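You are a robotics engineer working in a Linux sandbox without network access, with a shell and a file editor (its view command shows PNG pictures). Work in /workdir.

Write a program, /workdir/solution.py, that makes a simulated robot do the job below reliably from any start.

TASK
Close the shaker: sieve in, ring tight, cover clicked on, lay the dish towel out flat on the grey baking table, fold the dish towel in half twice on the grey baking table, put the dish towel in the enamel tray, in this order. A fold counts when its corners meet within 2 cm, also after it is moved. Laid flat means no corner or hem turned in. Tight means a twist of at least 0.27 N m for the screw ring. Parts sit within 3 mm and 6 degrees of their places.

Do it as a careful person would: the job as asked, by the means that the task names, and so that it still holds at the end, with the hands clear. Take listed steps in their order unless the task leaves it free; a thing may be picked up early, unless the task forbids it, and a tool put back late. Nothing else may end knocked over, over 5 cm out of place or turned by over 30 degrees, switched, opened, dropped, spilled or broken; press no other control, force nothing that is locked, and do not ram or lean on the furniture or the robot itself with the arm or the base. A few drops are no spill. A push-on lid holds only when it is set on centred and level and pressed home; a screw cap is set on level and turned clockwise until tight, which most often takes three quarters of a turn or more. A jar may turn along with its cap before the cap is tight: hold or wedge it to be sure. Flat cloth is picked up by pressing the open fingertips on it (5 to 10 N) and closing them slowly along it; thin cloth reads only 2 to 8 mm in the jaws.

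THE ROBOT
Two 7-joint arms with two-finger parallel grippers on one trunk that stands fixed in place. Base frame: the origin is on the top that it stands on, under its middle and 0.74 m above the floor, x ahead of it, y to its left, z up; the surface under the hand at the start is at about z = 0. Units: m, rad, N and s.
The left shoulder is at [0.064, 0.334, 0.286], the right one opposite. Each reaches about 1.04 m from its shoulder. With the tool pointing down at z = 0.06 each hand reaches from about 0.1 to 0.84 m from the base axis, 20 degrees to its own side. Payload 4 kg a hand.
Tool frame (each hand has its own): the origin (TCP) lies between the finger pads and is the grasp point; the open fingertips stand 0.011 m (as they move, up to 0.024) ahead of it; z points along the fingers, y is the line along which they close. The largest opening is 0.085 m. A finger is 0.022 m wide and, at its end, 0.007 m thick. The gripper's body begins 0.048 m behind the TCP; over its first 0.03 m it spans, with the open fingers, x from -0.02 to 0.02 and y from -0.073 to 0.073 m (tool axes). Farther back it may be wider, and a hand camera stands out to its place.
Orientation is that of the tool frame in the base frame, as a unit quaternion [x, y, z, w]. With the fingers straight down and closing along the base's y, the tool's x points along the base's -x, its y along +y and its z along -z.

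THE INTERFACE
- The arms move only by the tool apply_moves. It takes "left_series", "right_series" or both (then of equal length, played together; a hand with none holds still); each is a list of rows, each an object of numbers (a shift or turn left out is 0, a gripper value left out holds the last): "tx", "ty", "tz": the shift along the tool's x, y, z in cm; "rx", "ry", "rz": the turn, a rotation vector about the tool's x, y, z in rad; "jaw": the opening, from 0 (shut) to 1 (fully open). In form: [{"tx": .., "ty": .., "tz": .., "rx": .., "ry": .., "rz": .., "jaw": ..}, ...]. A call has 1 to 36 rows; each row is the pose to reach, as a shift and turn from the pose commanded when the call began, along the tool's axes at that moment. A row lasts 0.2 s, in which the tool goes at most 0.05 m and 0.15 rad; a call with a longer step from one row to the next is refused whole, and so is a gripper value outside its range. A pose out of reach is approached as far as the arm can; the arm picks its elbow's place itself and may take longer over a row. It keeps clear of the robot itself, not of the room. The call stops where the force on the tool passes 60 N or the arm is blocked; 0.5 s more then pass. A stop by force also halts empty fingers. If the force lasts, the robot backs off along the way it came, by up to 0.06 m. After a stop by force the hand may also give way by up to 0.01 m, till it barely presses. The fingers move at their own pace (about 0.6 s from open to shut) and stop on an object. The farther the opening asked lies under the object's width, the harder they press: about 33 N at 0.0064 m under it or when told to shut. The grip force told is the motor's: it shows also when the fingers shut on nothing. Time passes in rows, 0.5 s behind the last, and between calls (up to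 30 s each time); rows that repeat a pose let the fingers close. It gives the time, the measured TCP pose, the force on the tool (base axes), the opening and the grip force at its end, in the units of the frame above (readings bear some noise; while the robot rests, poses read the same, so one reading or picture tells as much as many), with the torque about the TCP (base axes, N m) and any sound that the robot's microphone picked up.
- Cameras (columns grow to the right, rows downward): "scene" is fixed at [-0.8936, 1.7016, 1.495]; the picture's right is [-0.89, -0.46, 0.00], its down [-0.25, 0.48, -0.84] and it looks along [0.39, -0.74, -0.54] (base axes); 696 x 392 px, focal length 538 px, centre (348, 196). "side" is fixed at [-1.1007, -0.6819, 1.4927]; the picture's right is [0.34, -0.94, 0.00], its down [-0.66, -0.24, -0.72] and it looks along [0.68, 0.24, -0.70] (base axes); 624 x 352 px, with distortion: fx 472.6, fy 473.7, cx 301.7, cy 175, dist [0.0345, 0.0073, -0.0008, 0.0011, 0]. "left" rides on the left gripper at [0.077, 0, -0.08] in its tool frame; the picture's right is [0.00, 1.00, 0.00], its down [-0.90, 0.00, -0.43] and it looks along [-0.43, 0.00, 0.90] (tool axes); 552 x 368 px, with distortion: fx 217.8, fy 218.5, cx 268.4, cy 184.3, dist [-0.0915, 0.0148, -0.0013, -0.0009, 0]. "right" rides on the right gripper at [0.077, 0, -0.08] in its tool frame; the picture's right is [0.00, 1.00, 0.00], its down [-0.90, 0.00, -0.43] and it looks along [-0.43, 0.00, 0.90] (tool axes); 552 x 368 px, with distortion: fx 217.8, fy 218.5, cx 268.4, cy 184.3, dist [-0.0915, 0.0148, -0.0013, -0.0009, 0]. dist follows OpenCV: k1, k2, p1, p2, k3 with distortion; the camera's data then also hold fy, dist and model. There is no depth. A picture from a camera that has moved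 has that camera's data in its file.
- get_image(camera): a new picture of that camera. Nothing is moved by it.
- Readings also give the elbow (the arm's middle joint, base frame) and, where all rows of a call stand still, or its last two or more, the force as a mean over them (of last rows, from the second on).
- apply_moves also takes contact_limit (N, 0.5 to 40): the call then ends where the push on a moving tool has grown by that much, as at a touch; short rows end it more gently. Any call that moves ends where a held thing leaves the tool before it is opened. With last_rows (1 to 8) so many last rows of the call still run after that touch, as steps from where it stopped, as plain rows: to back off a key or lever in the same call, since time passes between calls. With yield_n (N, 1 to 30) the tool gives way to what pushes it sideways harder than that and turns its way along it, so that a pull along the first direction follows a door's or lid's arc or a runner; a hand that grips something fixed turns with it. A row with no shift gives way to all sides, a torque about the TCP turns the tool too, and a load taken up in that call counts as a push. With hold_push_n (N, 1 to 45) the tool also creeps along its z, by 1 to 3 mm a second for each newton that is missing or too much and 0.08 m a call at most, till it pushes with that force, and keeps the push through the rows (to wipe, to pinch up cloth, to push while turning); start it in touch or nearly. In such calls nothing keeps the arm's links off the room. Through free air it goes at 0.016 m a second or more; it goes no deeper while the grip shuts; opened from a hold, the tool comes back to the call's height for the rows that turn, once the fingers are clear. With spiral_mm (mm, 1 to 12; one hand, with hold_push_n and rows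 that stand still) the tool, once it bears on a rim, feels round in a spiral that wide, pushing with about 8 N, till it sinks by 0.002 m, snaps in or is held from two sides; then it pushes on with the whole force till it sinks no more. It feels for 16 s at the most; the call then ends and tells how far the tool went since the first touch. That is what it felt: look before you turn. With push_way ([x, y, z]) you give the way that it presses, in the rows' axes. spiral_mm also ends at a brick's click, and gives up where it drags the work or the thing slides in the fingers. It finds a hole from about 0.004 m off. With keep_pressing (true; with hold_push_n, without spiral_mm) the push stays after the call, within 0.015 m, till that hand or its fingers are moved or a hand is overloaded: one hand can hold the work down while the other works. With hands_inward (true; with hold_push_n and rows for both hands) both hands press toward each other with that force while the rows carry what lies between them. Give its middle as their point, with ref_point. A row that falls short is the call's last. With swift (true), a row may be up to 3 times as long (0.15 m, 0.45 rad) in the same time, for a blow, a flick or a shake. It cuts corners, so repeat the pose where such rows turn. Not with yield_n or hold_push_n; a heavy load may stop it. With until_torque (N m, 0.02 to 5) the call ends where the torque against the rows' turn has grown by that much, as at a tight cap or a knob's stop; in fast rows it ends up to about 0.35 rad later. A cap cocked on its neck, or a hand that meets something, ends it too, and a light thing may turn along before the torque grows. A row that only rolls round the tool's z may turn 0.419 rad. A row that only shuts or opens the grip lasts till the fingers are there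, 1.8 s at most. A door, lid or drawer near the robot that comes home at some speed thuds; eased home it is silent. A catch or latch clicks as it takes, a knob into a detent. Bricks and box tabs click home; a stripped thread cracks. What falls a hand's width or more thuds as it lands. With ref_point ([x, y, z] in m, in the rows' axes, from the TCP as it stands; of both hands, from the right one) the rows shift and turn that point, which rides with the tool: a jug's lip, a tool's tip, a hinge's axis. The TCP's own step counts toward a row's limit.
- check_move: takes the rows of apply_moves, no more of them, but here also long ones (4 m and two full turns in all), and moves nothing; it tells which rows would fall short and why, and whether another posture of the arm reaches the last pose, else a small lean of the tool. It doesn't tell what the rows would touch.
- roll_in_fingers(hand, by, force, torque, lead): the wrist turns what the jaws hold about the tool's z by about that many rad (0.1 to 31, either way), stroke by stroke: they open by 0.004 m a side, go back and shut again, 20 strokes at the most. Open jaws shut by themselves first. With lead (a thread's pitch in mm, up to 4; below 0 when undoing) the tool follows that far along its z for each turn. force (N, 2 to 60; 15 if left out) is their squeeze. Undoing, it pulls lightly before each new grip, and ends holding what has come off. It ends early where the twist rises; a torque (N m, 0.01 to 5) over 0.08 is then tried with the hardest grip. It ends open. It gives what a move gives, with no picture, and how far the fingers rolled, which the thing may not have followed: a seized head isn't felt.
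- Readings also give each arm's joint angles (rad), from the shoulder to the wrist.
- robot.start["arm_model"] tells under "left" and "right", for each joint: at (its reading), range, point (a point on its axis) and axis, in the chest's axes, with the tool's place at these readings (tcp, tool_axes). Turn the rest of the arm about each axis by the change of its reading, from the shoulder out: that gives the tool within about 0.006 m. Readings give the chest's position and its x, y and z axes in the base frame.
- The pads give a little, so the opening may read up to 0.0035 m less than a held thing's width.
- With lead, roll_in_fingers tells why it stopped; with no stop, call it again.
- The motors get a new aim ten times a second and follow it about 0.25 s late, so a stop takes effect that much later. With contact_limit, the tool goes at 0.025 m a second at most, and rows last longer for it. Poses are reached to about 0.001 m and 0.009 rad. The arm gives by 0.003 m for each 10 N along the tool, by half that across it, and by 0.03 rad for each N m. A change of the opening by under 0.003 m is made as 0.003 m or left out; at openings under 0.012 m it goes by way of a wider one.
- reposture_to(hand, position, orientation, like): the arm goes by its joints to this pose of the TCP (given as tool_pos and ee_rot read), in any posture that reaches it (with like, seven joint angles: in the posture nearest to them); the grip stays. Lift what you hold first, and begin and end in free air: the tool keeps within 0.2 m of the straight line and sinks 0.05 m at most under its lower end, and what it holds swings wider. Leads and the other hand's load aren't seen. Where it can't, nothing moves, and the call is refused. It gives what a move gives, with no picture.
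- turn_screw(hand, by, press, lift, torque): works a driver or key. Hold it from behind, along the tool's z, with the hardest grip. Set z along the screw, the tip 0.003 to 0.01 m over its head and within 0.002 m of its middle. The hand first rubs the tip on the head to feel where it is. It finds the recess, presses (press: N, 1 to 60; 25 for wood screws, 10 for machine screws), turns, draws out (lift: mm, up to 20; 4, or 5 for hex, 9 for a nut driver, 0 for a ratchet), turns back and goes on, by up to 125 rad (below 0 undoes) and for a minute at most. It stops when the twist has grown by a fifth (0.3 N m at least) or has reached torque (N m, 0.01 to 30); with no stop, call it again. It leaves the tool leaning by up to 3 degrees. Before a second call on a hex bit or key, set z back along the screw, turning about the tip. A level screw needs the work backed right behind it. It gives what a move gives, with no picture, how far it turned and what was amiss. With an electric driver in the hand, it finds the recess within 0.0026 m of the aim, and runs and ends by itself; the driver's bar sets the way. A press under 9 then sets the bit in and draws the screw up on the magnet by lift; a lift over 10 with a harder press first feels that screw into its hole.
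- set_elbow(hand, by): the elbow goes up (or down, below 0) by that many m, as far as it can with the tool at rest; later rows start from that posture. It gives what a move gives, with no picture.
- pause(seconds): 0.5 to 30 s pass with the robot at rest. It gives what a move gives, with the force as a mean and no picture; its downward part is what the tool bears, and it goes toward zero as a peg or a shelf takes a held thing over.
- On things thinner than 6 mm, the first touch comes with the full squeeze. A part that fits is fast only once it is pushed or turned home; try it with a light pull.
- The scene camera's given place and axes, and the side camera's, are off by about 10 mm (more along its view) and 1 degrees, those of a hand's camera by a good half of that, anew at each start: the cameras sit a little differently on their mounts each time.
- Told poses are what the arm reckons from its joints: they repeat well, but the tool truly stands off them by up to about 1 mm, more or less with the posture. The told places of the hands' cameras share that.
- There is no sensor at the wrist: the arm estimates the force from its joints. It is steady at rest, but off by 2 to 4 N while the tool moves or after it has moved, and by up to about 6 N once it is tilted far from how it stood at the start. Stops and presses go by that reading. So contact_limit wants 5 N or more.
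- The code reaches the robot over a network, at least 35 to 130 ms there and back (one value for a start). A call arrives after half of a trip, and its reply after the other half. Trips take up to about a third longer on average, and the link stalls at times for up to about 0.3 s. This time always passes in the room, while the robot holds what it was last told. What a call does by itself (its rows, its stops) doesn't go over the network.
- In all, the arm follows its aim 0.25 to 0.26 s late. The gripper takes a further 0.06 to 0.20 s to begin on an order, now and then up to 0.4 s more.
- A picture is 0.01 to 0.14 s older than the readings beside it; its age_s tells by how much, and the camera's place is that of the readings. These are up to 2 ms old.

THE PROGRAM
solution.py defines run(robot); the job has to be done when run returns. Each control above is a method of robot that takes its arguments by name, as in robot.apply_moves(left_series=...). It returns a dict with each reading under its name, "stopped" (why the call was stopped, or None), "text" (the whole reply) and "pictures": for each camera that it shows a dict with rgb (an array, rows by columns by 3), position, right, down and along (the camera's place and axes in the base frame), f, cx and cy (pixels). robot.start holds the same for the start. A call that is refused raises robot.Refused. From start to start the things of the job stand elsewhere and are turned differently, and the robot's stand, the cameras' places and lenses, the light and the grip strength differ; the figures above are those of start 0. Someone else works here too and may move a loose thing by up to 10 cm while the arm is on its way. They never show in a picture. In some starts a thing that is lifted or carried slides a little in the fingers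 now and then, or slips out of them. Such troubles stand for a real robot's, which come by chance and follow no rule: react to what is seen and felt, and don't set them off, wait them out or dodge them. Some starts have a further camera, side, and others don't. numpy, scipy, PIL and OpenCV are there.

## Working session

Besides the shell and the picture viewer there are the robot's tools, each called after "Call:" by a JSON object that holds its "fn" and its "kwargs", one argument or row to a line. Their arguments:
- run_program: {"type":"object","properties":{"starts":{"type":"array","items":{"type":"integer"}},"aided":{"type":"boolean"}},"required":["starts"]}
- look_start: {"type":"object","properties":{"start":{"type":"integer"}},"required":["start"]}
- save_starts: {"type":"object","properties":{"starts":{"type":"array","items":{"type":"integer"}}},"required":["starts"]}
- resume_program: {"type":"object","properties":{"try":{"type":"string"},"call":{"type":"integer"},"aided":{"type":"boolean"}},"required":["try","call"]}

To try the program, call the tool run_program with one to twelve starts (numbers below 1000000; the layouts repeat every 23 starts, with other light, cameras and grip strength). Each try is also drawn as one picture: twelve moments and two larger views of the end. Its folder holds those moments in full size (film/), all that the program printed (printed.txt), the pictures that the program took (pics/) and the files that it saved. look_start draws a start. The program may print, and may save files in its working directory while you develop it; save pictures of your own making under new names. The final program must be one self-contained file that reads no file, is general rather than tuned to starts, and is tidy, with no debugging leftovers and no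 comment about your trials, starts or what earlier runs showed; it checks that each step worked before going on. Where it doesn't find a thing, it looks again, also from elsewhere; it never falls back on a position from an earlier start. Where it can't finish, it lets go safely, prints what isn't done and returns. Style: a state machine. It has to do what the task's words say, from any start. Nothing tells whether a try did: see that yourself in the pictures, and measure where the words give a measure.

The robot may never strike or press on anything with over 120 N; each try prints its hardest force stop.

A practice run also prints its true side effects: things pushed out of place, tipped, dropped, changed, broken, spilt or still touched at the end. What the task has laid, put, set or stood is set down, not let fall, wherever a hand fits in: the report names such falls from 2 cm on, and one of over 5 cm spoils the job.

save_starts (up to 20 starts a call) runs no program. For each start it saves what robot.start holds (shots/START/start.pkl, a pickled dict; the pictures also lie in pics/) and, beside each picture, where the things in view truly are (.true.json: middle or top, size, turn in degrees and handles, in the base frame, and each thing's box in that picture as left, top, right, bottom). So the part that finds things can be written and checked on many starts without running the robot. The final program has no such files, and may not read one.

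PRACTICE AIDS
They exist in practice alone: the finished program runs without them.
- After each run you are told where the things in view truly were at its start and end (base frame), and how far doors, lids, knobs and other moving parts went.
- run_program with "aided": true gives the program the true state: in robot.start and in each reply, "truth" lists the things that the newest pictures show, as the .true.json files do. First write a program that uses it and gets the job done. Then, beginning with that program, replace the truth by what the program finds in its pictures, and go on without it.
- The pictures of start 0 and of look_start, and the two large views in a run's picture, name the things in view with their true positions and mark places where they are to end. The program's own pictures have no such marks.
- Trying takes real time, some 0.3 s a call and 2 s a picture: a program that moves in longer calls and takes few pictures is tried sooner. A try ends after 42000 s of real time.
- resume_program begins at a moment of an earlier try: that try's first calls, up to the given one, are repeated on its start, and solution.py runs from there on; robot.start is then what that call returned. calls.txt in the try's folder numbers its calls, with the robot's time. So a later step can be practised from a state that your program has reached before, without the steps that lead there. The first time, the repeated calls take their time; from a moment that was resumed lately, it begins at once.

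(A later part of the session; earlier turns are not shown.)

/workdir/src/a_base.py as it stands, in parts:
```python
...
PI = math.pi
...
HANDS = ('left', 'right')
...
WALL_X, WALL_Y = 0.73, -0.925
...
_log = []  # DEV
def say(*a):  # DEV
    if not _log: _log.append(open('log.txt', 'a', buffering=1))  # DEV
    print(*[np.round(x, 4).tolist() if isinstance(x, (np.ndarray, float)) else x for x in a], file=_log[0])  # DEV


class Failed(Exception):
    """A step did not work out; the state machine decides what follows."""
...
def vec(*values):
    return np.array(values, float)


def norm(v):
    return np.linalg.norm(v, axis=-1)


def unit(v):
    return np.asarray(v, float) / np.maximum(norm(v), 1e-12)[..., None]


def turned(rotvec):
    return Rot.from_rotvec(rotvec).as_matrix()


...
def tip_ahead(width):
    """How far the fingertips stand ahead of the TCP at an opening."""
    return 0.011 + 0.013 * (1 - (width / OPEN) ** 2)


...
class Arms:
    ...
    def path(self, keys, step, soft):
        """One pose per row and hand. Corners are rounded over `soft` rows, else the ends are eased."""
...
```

View /workdir/v/m.png

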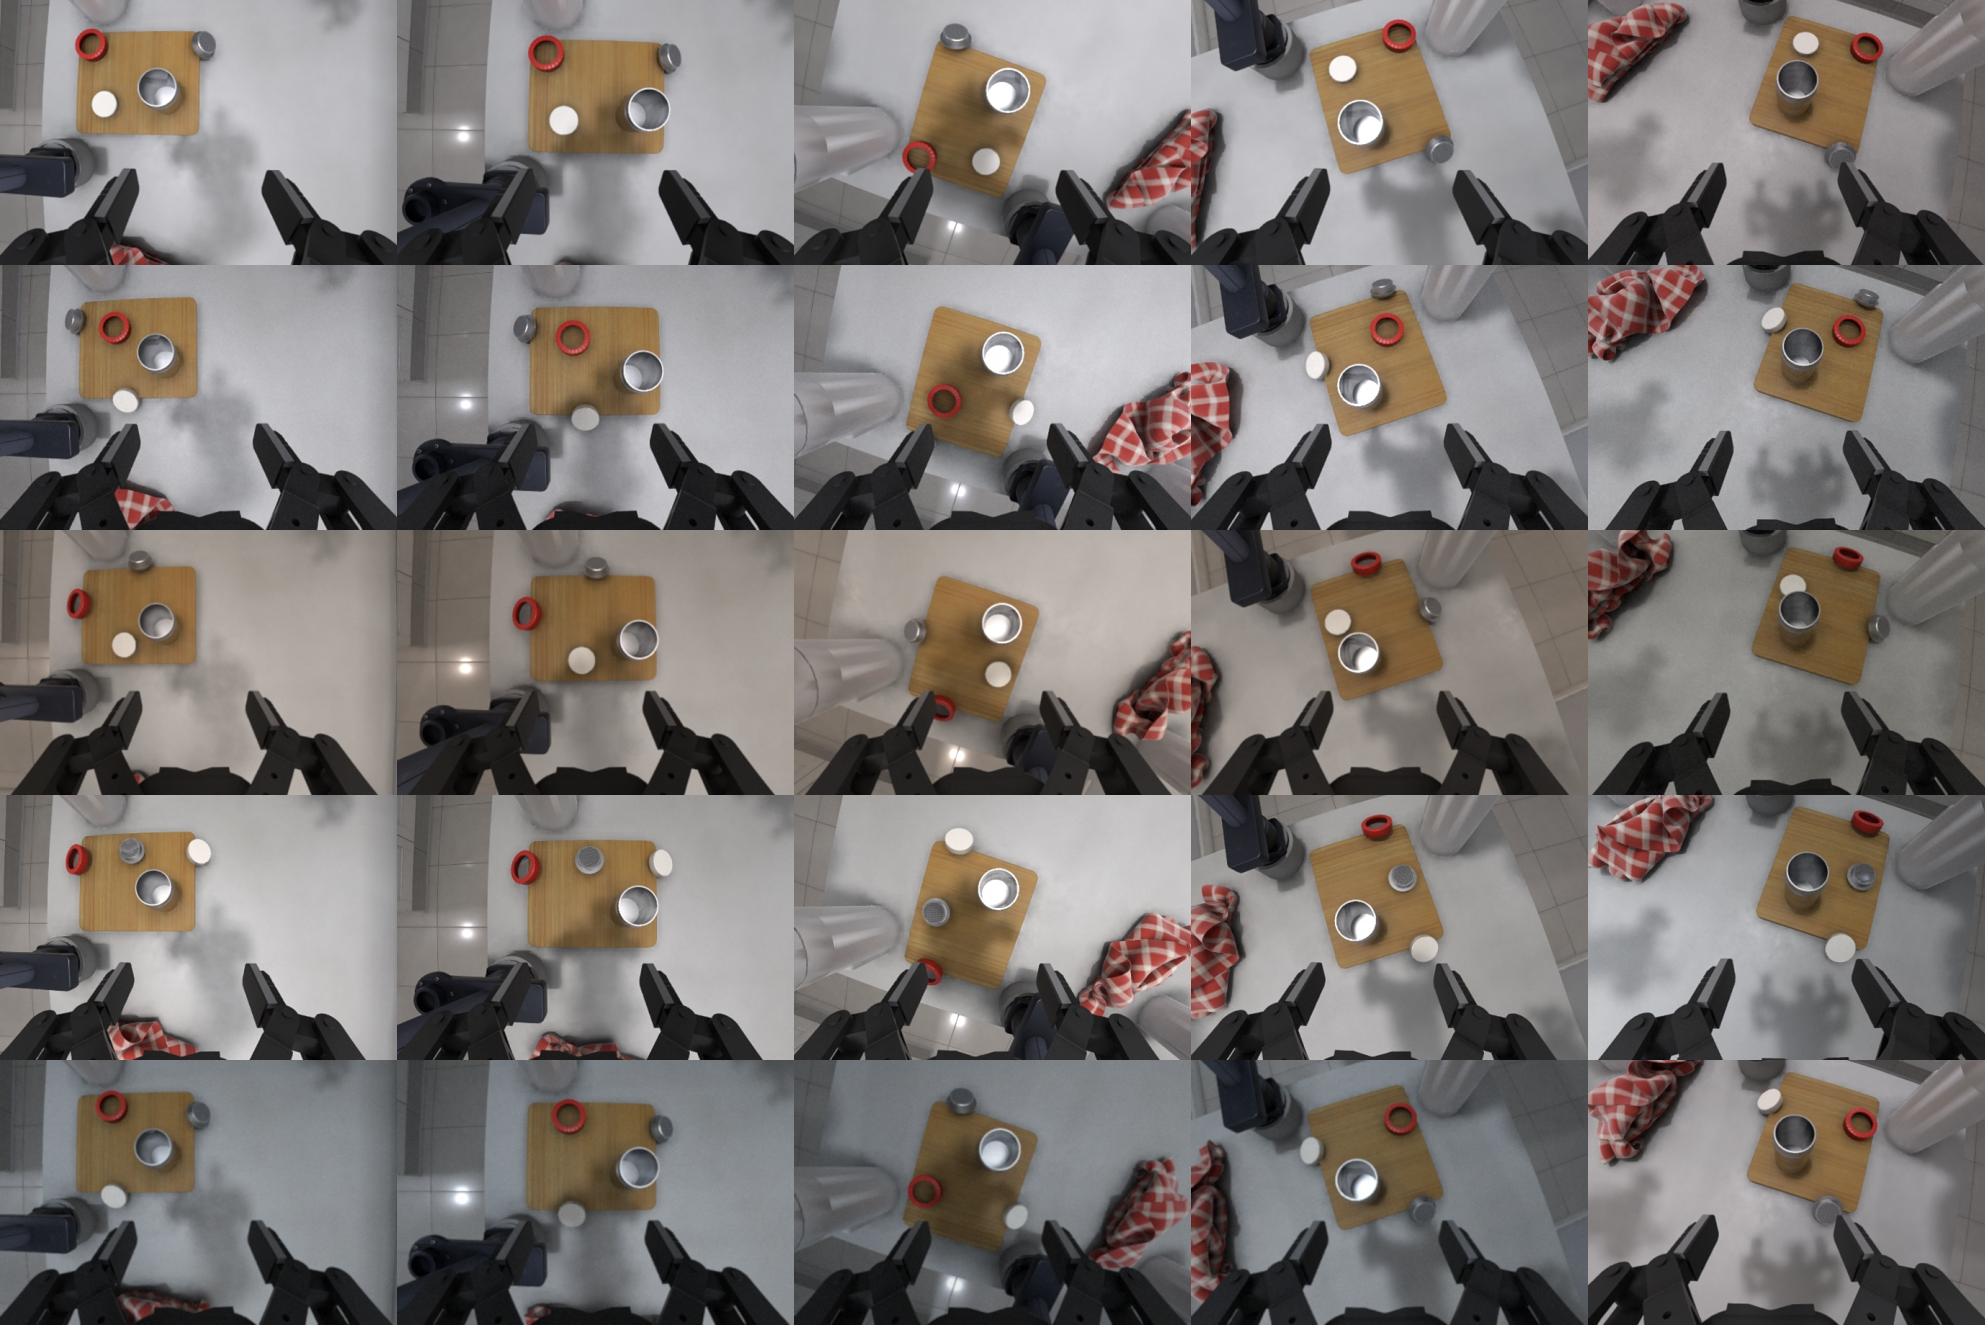

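```bash
cd /workdir; cat > src/b_view.py <<'E'

# ---------------------------------------------------------------- pictures

class Camera:
    """What is learnt about a camera: its offset from the told pose (own axes) and how it renders grey."""

    def __init__(self):
        self.mount, self.grey = np.zeros(6), None


class View:
    """One picture, with its geometry and its colours relative to the grey table."""

    def __init__(self, picture, camera, tool=None):
        self.camera, self.tool = camera, tool
        self.told = np.array(picture['position'], float)
        self.told_axes = Rot.from_matrix(np.column_stack([picture[k] for k in ('right', 'down', 'along')])).as_matrix()
        self.focal = vec(picture['f'], picture.get('fy', picture['f']))
        self.centre = vec(picture['cx'], picture['cy'])
        self.dist = np.array(picture.get('dist', np.zeros(5)), float)
        rgb = picture['rgb'].astype(np.float32)
        level = rgb.mean(axis=2)
        bright = (level >= np.median(level)) & (rgb.max(axis=2) < 250)
        if camera.grey is None:
            camera.grey = np.median(rgb[bright] / level[bright, None], axis=0)
        self.rgb = rgb / (camera.grey * np.median(level[bright])).astype(np.float32)
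        red, green, blue = cv2.split(cv2.GaussianBlur(self.rgb, (0, 0), 0.6))
        self.level = (red + green + blue) / 3
        self.redness = np.log((red + 0.06) / (green + 0.06))
        self.yellowness = np.log((green + 0.06) / (blue + 0.06))
        self.colour = cv2.merge([self.level, 1.5 * (red - green), 1.5 * (green - blue)])

    @property
    def place(self):
        return self.told + self.told_axes @ self.camera.mount[:3]

    @property
    def axes(self):
        return self.told_axes @ turned(self.camera.mount[3:])

    def project(self, points):
        local = (points - self.place) @ self.axes
        flat = local[..., :2] / np.maximum(local[..., 2:], 1e-3)
        x, y = np.moveaxis(flat / np.maximum(norm(flat) / 2, 1)[..., None], -1, 0)
        k1, k2, p1, p2, k3 = self.dist
        r2 = x * x + y * y
        scale = 1 + r2 * (k1 + r2 * (k2 + r2 * k3))
        return np.stack([x * scale + 2 * p1 * x * y + p2 * (r2 + 2 * x * x),
                         y * scale + 2 * p2 * x * y + p1 * (r2 + 2 * y * y)], axis=-1) * self.focal + self.centre

    def rays(self, pixels):
        matrix = np.array([[self.focal[0], 0, self.centre[0]], [0, self.focal[1], self.centre[1]], [0, 0, 1]])
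        flat = cv2.undistortPoints(np.array(pixels, float).reshape(-1, 1, 2), matrix, self.dist).reshape(-1, 2)
        return unit(np.c_[flat, np.ones(len(flat))] @ self.axes.T)

    def on_plane(self, pixels, height):
        rays = self.rays(pixels)
        return self.place + rays * ((height - self.place[2]) / np.minimum(rays[:, 2:], -1e-3))

    def clear(self, solids=(), margin=3):
        """1 where the picture is hidden neither by the hand's own fingers nor by the hull of one of the solids."""
        mask = np.ones(self.level.shape, np.uint8)
        solids = list(solids)
        if self.tool is not None:
            position, axes, width = self.tool
            tip, half = tip_ahead(width), width / 2
            sections = [(0.011, half, half + 0.008, tip), (0.011, half, half + 0.012, tip - 0.036),
                        (0.019, half - 0.006, half + 0.03, tip - 0.042), (0.02, 0, 0.075, -0.055)]
            for side in (-1, 1):
                rims = [[(x * s, y * side, z) for s in (-1, 1) for y in (inner, outer)] for x, inner, outer, z in sections]
                solids += [position + np.array(a + b) @ axes.T for a, b in zip(rims, rims[1:])]
        for solid in solids:
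            cv2.fillConvexPoly(mask, cv2.convexHull(np.round(self.project(solid)).astype(np.int32)), 0)
        return cv2.erode(mask, np.ones((2 * margin + 1,) * 2), borderValue=0).astype(np.float32)


def sample(image, pixels):
    """Values of an image at an array of pixel positions of any shape; 0 outside."""
    flat = pixels.reshape(-1, 2).astype(np.float32)
    grid = np.resize(flat, (-(-len(flat) // 1024), 1024, 2))
    values = cv2.remap(image, grid[..., 0], grid[..., 1], cv2.INTER_LINEAR)
    return values.reshape(-1, *image.shape[2:])[:len(flat)].reshape(pixels.shape[:-1] + image.shape[2:])


def blobs(mask, least=1):
    """The connected parts of a mask, largest first."""
    _, labels, stats, _ = cv2.connectedComponentsWithStats(mask.astype(np.uint8))
    return [labels == i + 1 for i in np.argsort(-stats[1:, cv2.CC_STAT_AREA]) if stats[i + 1, cv2.CC_STAT_AREA] >= least]


def pixels_of(mask):
    return np.argwhere(mask)[:, ::-1].astype(float)


def outward(view, points, along):
    """Pixels of points on a curve, and the curve's normals in the picture (to the right of `along`, seen from above)."""
    pixels = view.project(points)
    tangent = unit(view.project(points + along * 0.0005) - pixels)
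    return pixels, np.stack([-tangent[..., 1], tangent[..., 0]], axis=-1)


def nearest_edges(image, pixels, normals, reach):
    """Offset along each normal to the best edge within reach, and its contrast. In a
    one-channel image only edges count that fall along the normal."""
    steps = np.arange(-reach - 1, reach + 1.01, 0.25)
    profile = sample(image, pixels[:, None] + steps[:, None] * normals[:, None])
    fall = profile[:, :-6] - profile[:, 6:]
    contrast, steps = norm(fall) if fall.ndim == 3 else fall, steps[3:-3]
    peak = np.pad((contrast[:, 1:-1] >= contrast[:, :-2]) & (contrast[:, 1:-1] > contrast[:, 2:]), ((0, 0), (1, 1)))
    best = np.argmax(peak * contrast * np.exp(-(steps / reach) ** 2), axis=1).clip(1, len(steps) - 2)
    before, top, after = (contrast[np.arange(len(best)), best + i] for i in (-1, 0, 1))
    shift = np.clip((before - after) / np.minimum(2 * (before - 2 * top + after), -1e-6), -0.5, 0.5)
    return steps[best] + 0.25 * shift, top * peak[np.arange(len(best)), best]


def fit_outline(guess, outline, sights, reaches, prior, faint=0.05):
    """Fit a model's outline to the edges in pictures.

    outline(values, view) gives points, tangents and which of them show; sights are (view, image, clear mask);
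    prior(values) gives further residuals. Returns the values and the share of the outline found in place."""
    values = np.array(guess, float)
    for reach in reaches:
        found, shown = [], 0
        for view, image, clear in sights:
            points, along, shows = outline(values, view)
            pixels, normals = outward(view, points, along)
            offset, contrast = nearest_edges(image, pixels, normals, reach)
            shows = shows & (sample(clear, pixels) > 0.9)
            weight = np.sqrt(np.clip(contrast / (3 * faint), 0, 1)) * (contrast > faint) * shows
            found.append((view, pixels + normals * offset[:, None], normals, weight))
            shown += shows.sum()

        def misses(v):
            return np.concatenate([((view.project(outline(v, view)[0]) - edge) * normals).sum(axis=1) * weight
                                   for view, edge, normals, weight in found])

        scale = 0.25 * reach
        values = least_squares(lambda v: np.r_[np.arcsinh(misses(v) / scale) * scale, prior(v)], values,
                               x_scale=0.01, max_nfev=12).x
    weights = np.concatenate([f[3] for f in found])
    return values, ((np.abs(misses(values)) < 0.8 * weights) & (weights > 0)).sum() / max(shown, 12)

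E
cat > src/c_parts.py <<'E'

# ---------------------------------------------------------------- the board and the shaker's parts

BOARD_TOP = 0.012


class Board:
    """The wooden board under the shaker. Its outline also serves to calibrate the hand cameras."""

    def __init__(self, values):
        self.values = values
        self.centre, self.axes, self.half = vec(*values[:2], 0), turned(Z * values[2]), np.array(values[3:5])

    def beyond(self, points):
        """How far points lie outside the board (below 0: inside), and the way out."""
        local = ((points - self.centre) @ self.axes)[..., :2]
        corner = 0.012
        excess = np.abs(local) - self.half + corner
        way = np.where((excess > 0).any(axis=-1, keepdims=True), unit(np.maximum(excess, 0)),
                       excess == excess.max(axis=-1, keepdims=True)) * np.sign(local)
        distance = norm(np.maximum(excess, 0)) + np.minimum(excess.max(axis=-1), 0) - corner
        return distance, way @ self.axes[:, :2].T

    def outline(self, view):
        points, tangents = [], []
        for quarter in range(4):
            out, along = (self.axes @ turned(Z * quarter * PI / 2)).T[:2]
            depth, span = self.half[quarter % 2], self.half[1 - quarter % 2] - 0.018
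            middle = self.centre + out * depth
            height = 0.001 if (view.told - middle) @ out > 0 else BOARD_TOP - 0.001
            points.append(middle + Z * height + np.linspace(-span, span, 30)[:, None] * along)
            tangents.append(np.tile(along, (30, 1)))
        return np.concatenate(points), np.concatenate(tangents), np.ones(120, bool)

    @staticmethod
    def rough(view):
        """The board as the largest wood-coloured patch on the table, or None."""
        wood = (view.yellowness > 0.3) & (view.redness > 0.08) & (view.redness < view.yellowness)
        for patch in blobs(cv2.morphologyEx(wood.astype(np.uint8), cv2.MORPH_OPEN, np.ones((3, 3))), 40)[:3]:
            points = view.on_plane(pixels_of(patch), BOARD_TOP)[:, :2].astype(np.float32)
            centre, size, angle = cv2.minAreaRect(points)
            if 0.1 < min(size) and max(size) < 0.35 and -0.1 < centre[0] < WALL_X and WALL_Y < centre[1] < 0.5:
                return Board(vec(*centre, math.radians(angle), size[0] / 2, size[1] / 2))
        return None


def calibrate(views, board=None):
    """Fit the mount of the views' camera, and the board unless it is given, to the board's outline."""
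    camera = views[0].camera
    start = board or next((b for b in map(Board.rough, views) if b), None)
    if start is None:
        raise Failed('the board is not in view')

    def outline(values, view):
        camera.mount = values[:6]
        return Board(values[6:]).outline(view)

    def prior(values):
        return np.r_[values[:6] / ([0.01] * 3 + [0.02] * 3), (values[6:] - start.values) * (1e5 if board else 10)]

    sights = [(v, v.yellowness.clip(0, 0.5), v.clear(margin=12)) for v in views]
    values, share = fit_outline(np.r_[camera.mount, start.values], outline, sights, (16, 8, 4, 2), prior, 0.06)
    sights = [(v, v.colour[..., 2].copy(), v.clear(margin=5)) for v in views]
    values, share = fit_outline(values, outline, sights, (2, 1.5), prior, 0.03)
    camera.mount = values[:6]
    say('calibrate', values, share)  # DEV
    if share < 0.5:
        camera.mount = np.zeros(6)
        raise Failed("the board's outline does not fit")
    return Board(values[6:])


class Part:
    """A round part. Its pose is the middle of its underside and its axis.

    rims: (radius, height) of the circles that show as edges; foot: radius it stands on;
    grip: (width, height of the fingertips); seat: height of its underside over the can's when it is home."""

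    def __init__(self, name, radius, height, rims, foot, grip=None, seat=None):
        self.name, self.radius, self.height, self.rims = name, radius, height, rims
        self.foot, self.grip, self.seat = foot, grip, seat

    def resting(self, board, points):
        """The poses in which the part lies at these places: on the board, on the table or across the edge."""
        beyond, way = board.beyond(points)
        tilt = np.full(beyond.shape, 0.4)
        for _ in range(6):
            span = self.foot + (beyond - self.height / 2 * np.sin(tilt)) / np.cos(tilt)
            tilt = np.arcsin(np.clip(BOARD_TOP / np.maximum(span, 1e-3), 0, 0.6))
        tilt = np.where((beyond > 0) & (beyond < self.foot) & (self is not CAN), tilt, 0)[..., None]
        axis = Z * np.cos(tilt) + way * np.sin(tilt)
        height = np.where(beyond[..., None] <= 0, BOARD_TOP, self.foot * np.sin(tilt))
        return (points - axis * self.height / 2) * [1, 1, 0] + Z * height, axis

    def circle(self, base, axis, radius, height, count):
        """Points and tangents of a circle round the axis; base and axis may be arrays of poses."""
        first = unit(np.cross(Y, axis))[..., None, :]
        second = np.cross(axis[..., None, :], first)
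        angles = np.linspace(0, 2 * PI, count, endpoint=False)[:, None]
        radial = first * np.cos(angles) + second * np.sin(angles)
        return (base + axis * height)[..., None, :] + radial * radius, second * np.cos(angles) - first * np.sin(angles)

    def solid(self, base, axis):
        return np.concatenate([self.circle(base, axis, self.radius, h, 12)[0] for h in (0, self.height)])

    def outline(self, base, axis, view, count=48):
        (upper, along), *lower = [self.circle(base, axis, r, h, count) for r, h in self.rims]
        shows = np.ones(upper.shape[:-1], bool)
        if not lower:
            return upper, along, shows
        lower = lower[0][0]
        sight, up = view.place - lower, axis[..., None, :]
        if self is RING:
            facing = (np.cross(along, up) * sight).sum(axis=-1) > 0
            shows = np.concatenate([~facing, facing], axis=-1)
        else:
            rise = (self.rims[0][1] - self.rims[1][1]) / np.maximum((sight * up).sum(axis=-1, keepdims=True), 1e-3)
            passing = norm(lower + sight * rise - upper.mean(axis=-2, keepdims=True))
            shows = np.concatenate([shows, passing > self.rims[0][0] + 0.002], axis=-1)
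        return np.concatenate([upper, lower], axis=-2), np.concatenate([along, along], axis=-2), shows

    def image(self, view):
        return view.colour[..., 1].copy() if self is RING else view.colour

    def looks(self, base, axis, view):
        """How well the colours inside the outline suit the part, from 0 to 1."""
        radius = {RING: 0.026, CAN: 0.025}.get(self, 0.6 * self.rims[0][0])
        pixels = view.project(self.circle(base, axis, radius, self.height, 8)[0])
        red, yellow, level = (sample(image, pixels) for image in (view.redness, view.yellowness, view.level))
        if self is RING:
            return np.clip((red - np.maximum(yellow, 0) - 0.2) / 0.3, 0, 1).mean(axis=-1)
        suits = np.clip((0.35 - np.abs(yellow) - np.abs(red)) / 0.15, 0, 1)
        if self is COVER:
            suits = suits * np.clip((level - 0.4) / 0.5, 0, 1) * np.clip(1.3 - 6 * level.std(axis=-1), 0, 1)[..., None]
        if self is SIEVE:
            suits = suits * np.clip((1.3 - level) / 0.5, 0.2, 1) * np.clip(level / 0.15, 0, 1)
        return suits.mean(axis=-1)

    def evidence(self, bases, axes, views, solids=()):
        """For each pose, how well the pictures bear it out, from 0 to 1."""
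        total = weight = 0
        for view in views:
            points, along, shows = self.outline(bases, axes, view, 20)
            pixels, normals = outward(view, points, along)
            shows = shows * sample(view.clear(solids), pixels)
            image = cv2.GaussianBlur(self.image(view), (0, 0), 0.8)
            fall = sample(image, pixels - 1.5 * normals) - sample(image, pixels + 1.5 * normals)
            contrast = np.maximum(fall, 0) if self is RING else norm(fall)
            total += (contrast / (contrast + 0.1) * shows).sum(axis=-1) * self.looks(bases, axes, view)
            weight += shows.sum(axis=-1)
        return total / (weight + 6)

    def fit(self, base, axis, views, solids=(), reaches=(3, 2, 1.5), slack=(0.005, 0.1)):
        """Refine a pose; slack is how far its height and its tilt may be off. Also tells the share of edges found."""
        def pose(values):
            return values[:3], unit(axis + vec(*values[3:] * 10, 0))

        def prior(values):
            return (values - np.r_[base, 0, 0]) / [0.02, 0.02, slack[0], slack[1] / 10, slack[1] / 10] * 2

        values, share = fit_outline(np.r_[base, 0, 0], lambda v, view: self.outline(*pose(v), view),
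                                    [(v, self.image(v), v.clear(solids)) for v in views], reaches, prior)
        return (*pose(values), share)


CAN = Part('can', 0.028, 0.085, [(0.026, 0.085)], 0.028)
SIEVE = Part('sieve', 0.026, 0.019, [(0.02, 0.018), (0.026, 0.007)], 0.023, (0.040, 0.009), 0.079)
RING = Part('ring', 0.0305, 0.015, [(0.0303, 0.0135), (0.0305, 0.0005)], 0.0305, (0.061, 0.002), 0.075)
COVER = Part('cover', 0.0245, 0.013, [(0.024, 0.0125)], 0.0245, (0.049, 0.0025), 0.0895)


def grid(centre, reach, step):
    offsets = np.arange(-reach, reach + step / 2, step)
    return np.stack(np.meshgrid(centre[0] + offsets, centre[1] + offsets, [0.0]), axis=-1).reshape(-1, 3)


def search(part, board, views, places, others):
    """The best resting pose of a part among these places, clear of the other parts, and its evidence."""
    for other, (base, _) in others.items():
        places = places[norm((places - base)[:, :2]) > part.radius + other.radius - 0.006]
    solids = [other.solid(*pose) for other, pose in others.items()]
    bases, axes = part.resting(board, places)
    likely = sum(part.looks(bases, axes, view) for view in views) > 0.3 * len(views)
    if not likely.any():
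        return None, 0
    bases, axes = bases[likely], axes[likely]
    scores = part.evidence(bases, axes, views, solids)
    best = scores.argmax()
    far = norm(bases - bases[best]) > 0.02; runner = scores[far].max(initial=0)  # DEV
    base, axis, share = part.fit(bases[best], axes[best], views, solids, slack=(0.002, 0.002 if part is CAN else 0.1))
    say('search', part.name, base, axis, 'score %.2f next %.2f share %.2f' % (scores[best], runner, share))  # DEV
    return (base, axis), scores[best]

E
cat > dev/off.py <<'E'
import sys,glob,pickle,time
src=''.join(open(f).read() for f in sorted(glob.glob('/workdir/src/[a-z]_*.py')))
exec(compile(src,'src','exec'))
_log.append(sys.stdout)
def load(f,cams):
    d=pickle.load(open(f,'rb')); h=d.get('cam') or {'l':'left','r':'right','s':'scene'}[os.path.basename(f)[4]]; L=d['last']
    tool=(np.array(L[h+'_tool_pos']),Rot.from_quat(L[h+'_ee_rot']).as_matrix(),L[h+'_gripper_width']) if h in HANDS else None
    v=View(d,cams.setdefault(h,Camera()),tool); v.truth={t['name']:t for t in d.get('truth') or []}; v.raw=d['rgb']; v.name=os.path.basename(f); v.hand=h
    return v
E
cat > dev/t_parts.py <<'E'
exec(open('/workdir/dev/off.py').read())
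NAMES={CAN:'shaker can',SIEVE:'sieve top',RING:'screw ring',COVER:'dust cover'}
for d in sorted(glob.glob('/workdir/runs/028_*')):
    cams={}; V=[load(f,cams) for f in sorted(glob.glob(d+'/p*.pkl'))]; print('==',d)
    R=V[2:6]; t=time.time()
    board=calibrate(R); calibrate([V[1],V[7],V[8]],board); t1=time.time(); found={}; T={}
    for v in V: T.update(v.truth)
    for part in (CAN,RING,COVER,SIEVE):
        pose,sc=search(part,board,R,grid(board.centre,0.21,0.003),found); found[part]=pose
        tr=T[NAMES[part]]; print('      err mm',np.round((pose[0]+pose[1]*part.height/2-tr['centre'])*1000,1),'tilt',round(math.degrees(math.acos(pose[1][2])),1),tr['tilt'])
    print('time',round(t1-t,1),round(time.time()-t1,1))
E
python3 dev/t_parts.py 2>&1 | cut -c1-170
```

```text
== /workdir/runs/028_start11
calibrate [-0.0023, 0.001, -0.0022, 0.0011, -0.0134, 0.0071, 0.1344, 0.16, 0.0003, 0.1196, 0.0996] 0.8638
calibrate [-0.0052, -0.0016, 0.0148, 0.0049, 0.0061, -0.0031, 0.1344, 0.16, 0.0003, 0.1196, 0.0996] 0.7623
search can [0.1946, 0.125, 0.0128] [0.0, -0.0, 1.0] score 0.74 next 0.33 share 1.00
      err mm [-0.4 -0.   0.3] tilt 0.0 0
search ring [0.0059, 0.1575, 0.0093] [-0.3175, 0.0058, 0.9482] score 0.71 next 0.07 share 0.87
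      err mm [-1.5  0.5 -0.6] tilt 18.5 18
search cover [0.1025, 0.0961, 0.0117] [0.0071, -0.0121, 0.9999] score 0.73 next 0.28 share 1.00
      err mm [-0.5 -0.  -0.8] tilt 0.8 0
search sieve [0.2178, 0.2349, 0.0119] [-0.0712, 0.0343, 0.9969] score 0.61 next 0.35 share 0.64
      err mm [-0.9  0.2 -0.6] tilt 4.5 0
time 0.7 2.7
== /workdir/runs/028_start13
calibrate [0.0004, 0.0011, -0.0097, -0.0006, -0.0017, 0.0039, 0.1357, 0.1603, 1.5695, 0.0995, 0.1194] 0.8721
calibrate [-0.0024, 0.0032, 0.0002, 0.0044, 0.0046, 0.0072, 0.1357, 0.1603, 1.5695, 0.0995, 0.1194] 0.7347
search can [0.1955, 0.1249, 0.0127] [-0.0, -0.0, 1.0] score 0.74 next 0.31 share 0.78
      err mm [ 0.5 -0.1  0.2] tilt 0.0 0
search ring [0.014, 0.1849, 0.0108] [-0.3861, 0.0008, 0.9225] score 0.68 next 0.07 share 0.88
      err mm [ 0.1  0.9 -1.3] tilt 22.7 22
search cover [0.1146, 0.0984, 0.0114] [0.004, -0.0055, 1.0] score 0.73 next 0.26 share 1.00
      err mm [ 0.6  0.4 -1.1] tilt 0.4 0
search sieve [0.1419, 0.2677, 0.0084] [0.0004, 0.399, 0.9169] score 0.55 next 0.33 share 0.85
      err mm [0.9 0.5 0.1] tilt 23.5 25
time 0.5 2.5
== /workdir/runs/028_start16
calibrate [0.0071, -0.0028, -0.0048, 0.0015, -0.0147, 0.001, 0.1351, 0.1617, -0.0031, 0.1203, 0.1002] 0.8538
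calibrate [-0.0069, 0.0012, 0.0049, -0.0144, -0.0058, -0.0018, 0.1351, 0.1617, -0.0031, 0.1203, 0.1002] 0.7286
search can [0.1959, 0.1253, 0.0109] [-0.0, 0.0001, 1.0] score 0.75 next 0.31 share 0.74
      err mm [ 0.9  0.3 -1.6] tilt 0.0 0
search ring [0.0139, 0.2079, 0.0117] [-0.382, 0.0012, 0.9242] score 0.68 next 0.07 share 0.92
      err mm [-1.   2.9 -0.4] tilt 22.5 23
search cover [0.2601, 0.2155, 0.01] [0.3987, -0.0146, 0.917] score 0.68 next 0.27 share 1.00
      err mm [ 0.7  1.4 -0.1] tilt 23.5 24
search sieve [0.1302, 0.2203, 0.0128] [0.0076, -0.0259, 0.9996] score 0.63 next 0.34 share 0.74
      err mm [0.3 2.1 0.3] tilt 1.5 0
time 0.6 2.5
== /workdir/runs/028_start20
calibrate [0.0004, 0.0026, -0.0001, -0.007, 0.0036, 0.0093, 0.1348, 0.1597, -0.0006, 0.1195, 0.0995] 0.8832
calibrate [0.0078, 0.0041, -0.0166, -0.0028, 0.0025, -0.0039, 0.1348, 0.1597, -0.0006, 0.1195, 0.0995] 0.824
search can [0.1949, 0.1247, 0.0128] [0.0, -0.0, 1.0] score 0.75 next 0.32 share 0.99
      err mm [-0.1 -0.3  0.3] tilt 0.0 0
search ring [0.0325, 0.1977, 0.0111] [-0.0498, 0.0526, 0.9974] score 0.67 next 0.00 share 0.66
      err mm [-1.9  1.1 -1.4] tilt 4.2 0
search cover [0.2591, 0.1984, 0.0097] [0.3914, -0.0061, 0.9202] score 0.67 next 0.29 share 1.00
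      err mm [-1.3 -0.6 -0.3] tilt 23.0 24
search sieve [0.1896, 0.2116, 0.0128] [0.0853, 0.0583, 0.9946] score 0.65 next 0.34 share 0.66
      err mm [0.4 0.1 0.3] tilt 5.9 0
time 0.6 2.5
== /workdir/runs/028_start21
calibrate [-0.0007, 0.0016, -0.0015, -0.0078, 0.0116, 0.0036, 0.1336, 0.161, 1.569, 0.0995, 0.1195] 0.8085
calibrate [0.0054, 0.0085, 0.0052, 0.0006, -0.0023, 0.0004, 0.1336, 0.161, 1.569, 0.0995, 0.1195] 0.6886
search can [0.194, 0.1258, 0.014] [-0.0, -0.0, 1.0] score 0.74 next 0.33 share 0.95
      err mm [-1.   0.8  1.5] tilt 0.0 0
search ring [0.0919, 0.2294, 0.0116] [-0.0469, 0.1308, 0.9903] score 0.74 next 0.00 share 0.66
      err mm [-2.5  3.4 -1. ] tilt 8.0 0
search cover [0.0987, 0.0581, 0.0108] [0.0073, -0.4103, 0.9119] score 0.72 next 0.28 share 1.00
      err mm [-1.2  1.5  0.7] tilt 24.2 25
search sieve [0.2594, 0.211, 0.0087] [0.433, -0.027, 0.901] score 0.57 next 0.35 share 0.86
      err mm [-1.4  0.7 -0.8] tilt 25.7 27
time 0.6 2.5
== /workdir/runs/028_start4
calibrate [-0.0053, -0.0016, 0.0116, -0.002, 0.0031, -0.0184, 0.1356, 0.1605, 1.5732, 0.0994, 0.1193] 0.8577
calibrate [0.0009, 0.0031, 0.0009, -0.0005, 0.0005, 0.0007, 0.1356, 0.1605, 1.5732, 0.0994, 0.1193] 0.7382
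search can [0.1957, 0.1256, 0.0125] [0.0, 0.0, 1.0] score 0.72 next 0.29 share 0.83
      err mm [ 0.7  0.6 -0. ] tilt 0.0 0
search ring [0.0469, 0.2298, 0.0115] [-0.0414, 0.0503, 0.9979] score 0.69 next 0.05 share 0.69
      err mm [-0.4  1.1 -1. ] tilt 3.7 0
search cover [0.081, 0.1155, 0.0115] [0.0045, -0.0089, 1.0] score 0.75 next 0.28 share 1.00
      err mm [ 1.   0.4 -1. ] tilt 0.6 0
search sieve [0.2588, 0.2303, 0.0099] [0.4655, -0.0095, 0.885] score 0.61 next 0.33 share 0.87
      err mm [0.3 0.2 0.3] tilt 27.8 29
time 0.5 2.4
== /workdir/runs/028_start8
calibrate [-0.0007, 0.0043, 0.0015, 0.0022, -0.0092, 0.0045, 0.1351, 0.1599, -0.0013, 0.1193, 0.0993] 0.8811
calibrate [-0.0052, 0.0007, -0.0004, 0.0033, 0.0032, -0.0016, 0.1351, 0.1599, -0.0013, 0.1193, 0.0993] 0.7637
search can [0.195, 0.1248, 0.0121] [0.0, 0.0, 1.0] score 0.73 next 0.31 share 0.83
      err mm [ 0.  -0.2 -0.4] tilt 0.0 0
search ring [0.0957, 0.1964, 0.0113] [-0.0416, 0.0457, 0.9981] score 0.72 next 0.00 share 0.67
      err mm [-0.6  0.7 -1.2] tilt 3.5 0
search cover [0.1183, 0.0595, 0.0115] [0.0068, -0.4676, 0.8839] score 0.70 next 0.29 share 0.99
      err mm [0.3 0.5 0.2] tilt 27.9 28
search sieve [0.0109, 0.2177, 0.009] [-0.4446, -0.0058, 0.8957] score 0.60 next 0.35 share 0.86
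      err mm [ 0.6  0.6 -0.5] tilt 26.4 29
time 0.6 2.5
== /workdir/runs/028_start9
calibrate [0.0007, 0.0043, 0.0005, -0.0021, -0.0041, 0.0048, 0.1347, 0.1605, 0.0025, 0.1196, 0.0996] 0.8429
calibrate [-0.0002, 0.0017, -0.0021, 0.0068, 0.0048, -0.0072, 0.1347, 0.1605, 0.0025, 0.1196, 0.0996] 0.7413
search can [0.195, 0.125, 0.0124] [0.0, 0.0, 1.0] score 0.74 next 0.31 share 0.68
      err mm [-0.   0.  -0.1] tilt 0.0 0
search ring [0.01, 0.1944, 0.0104] [-0.3521, 0.0082, 0.9359] score 0.67 next 0.07 share 0.84
      err mm [-1.6  0.5 -0.6] tilt 20.6 21
search cover [0.0799, 0.1153, 0.0119] [0.0181, -0.0069, 0.9998] score 0.75 next 0.28 share 1.00
      err mm [-0.   0.3 -0.6] tilt 1.1 0
search sieve [0.2407, 0.2285, 0.0123] [-0.0632, 0.0763, 0.9951] score 0.57 next 0.33 share 0.60
      err mm [-0.9  1.2 -0.3] tilt 5.7 0
time 0.5 2.5
```

```bash
cd /workdir; cat > dev/t_parts2.py <<'E'
exec(open('/workdir/dev/off.py').read())
_log[0]=open('/dev/null','w')
def overlay(v,part,pose,S=6,half=40):
    pts,al,sh=part.outline(*pose,v); px=v.project(pts); c=np.round(px.mean(0)).astype(int)
    im=cv2.copyMakeBorder(v.raw[:,:,::-1],99,99,99,99,0)[c[1]+99-half:c[1]+99+half,c[0]+99-half:c[0]+99+half]
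    im=cv2.resize(im,(480,480),interpolation=cv2.INTER_CUBIC); S=240/half
    for p in px[sh]: cv2.circle(im,tuple(np.round((p-c+half+0.5)*S-0.5).astype(int)),1,(0,255,0),-1)
    return im
if __name__=='__main__':
  rows=[]
  for d in ('028_start20','028_start21'):
    cams={}; V=[load(f,cams) for f in sorted(glob.glob('/workdir/runs/'+d+'/p*.pkl'))]
    R=V[2:6]; board=calibrate(R); found={}
    for part in (CAN,RING,COVER,SIEVE):
        pose,sc=search(part,board,R,grid(board.centre,0.21,0.003),found); found[part]=pose
    for part in (RING,SIEVE): rows.append(np.hstack([overlay(v,part,found[part],half=32) for v in R]))
  cv2.imwrite('/workdir/v/m.png',np.vstack(rows))
E
python3 dev/t_parts2.py
```

```text
(no output)
```

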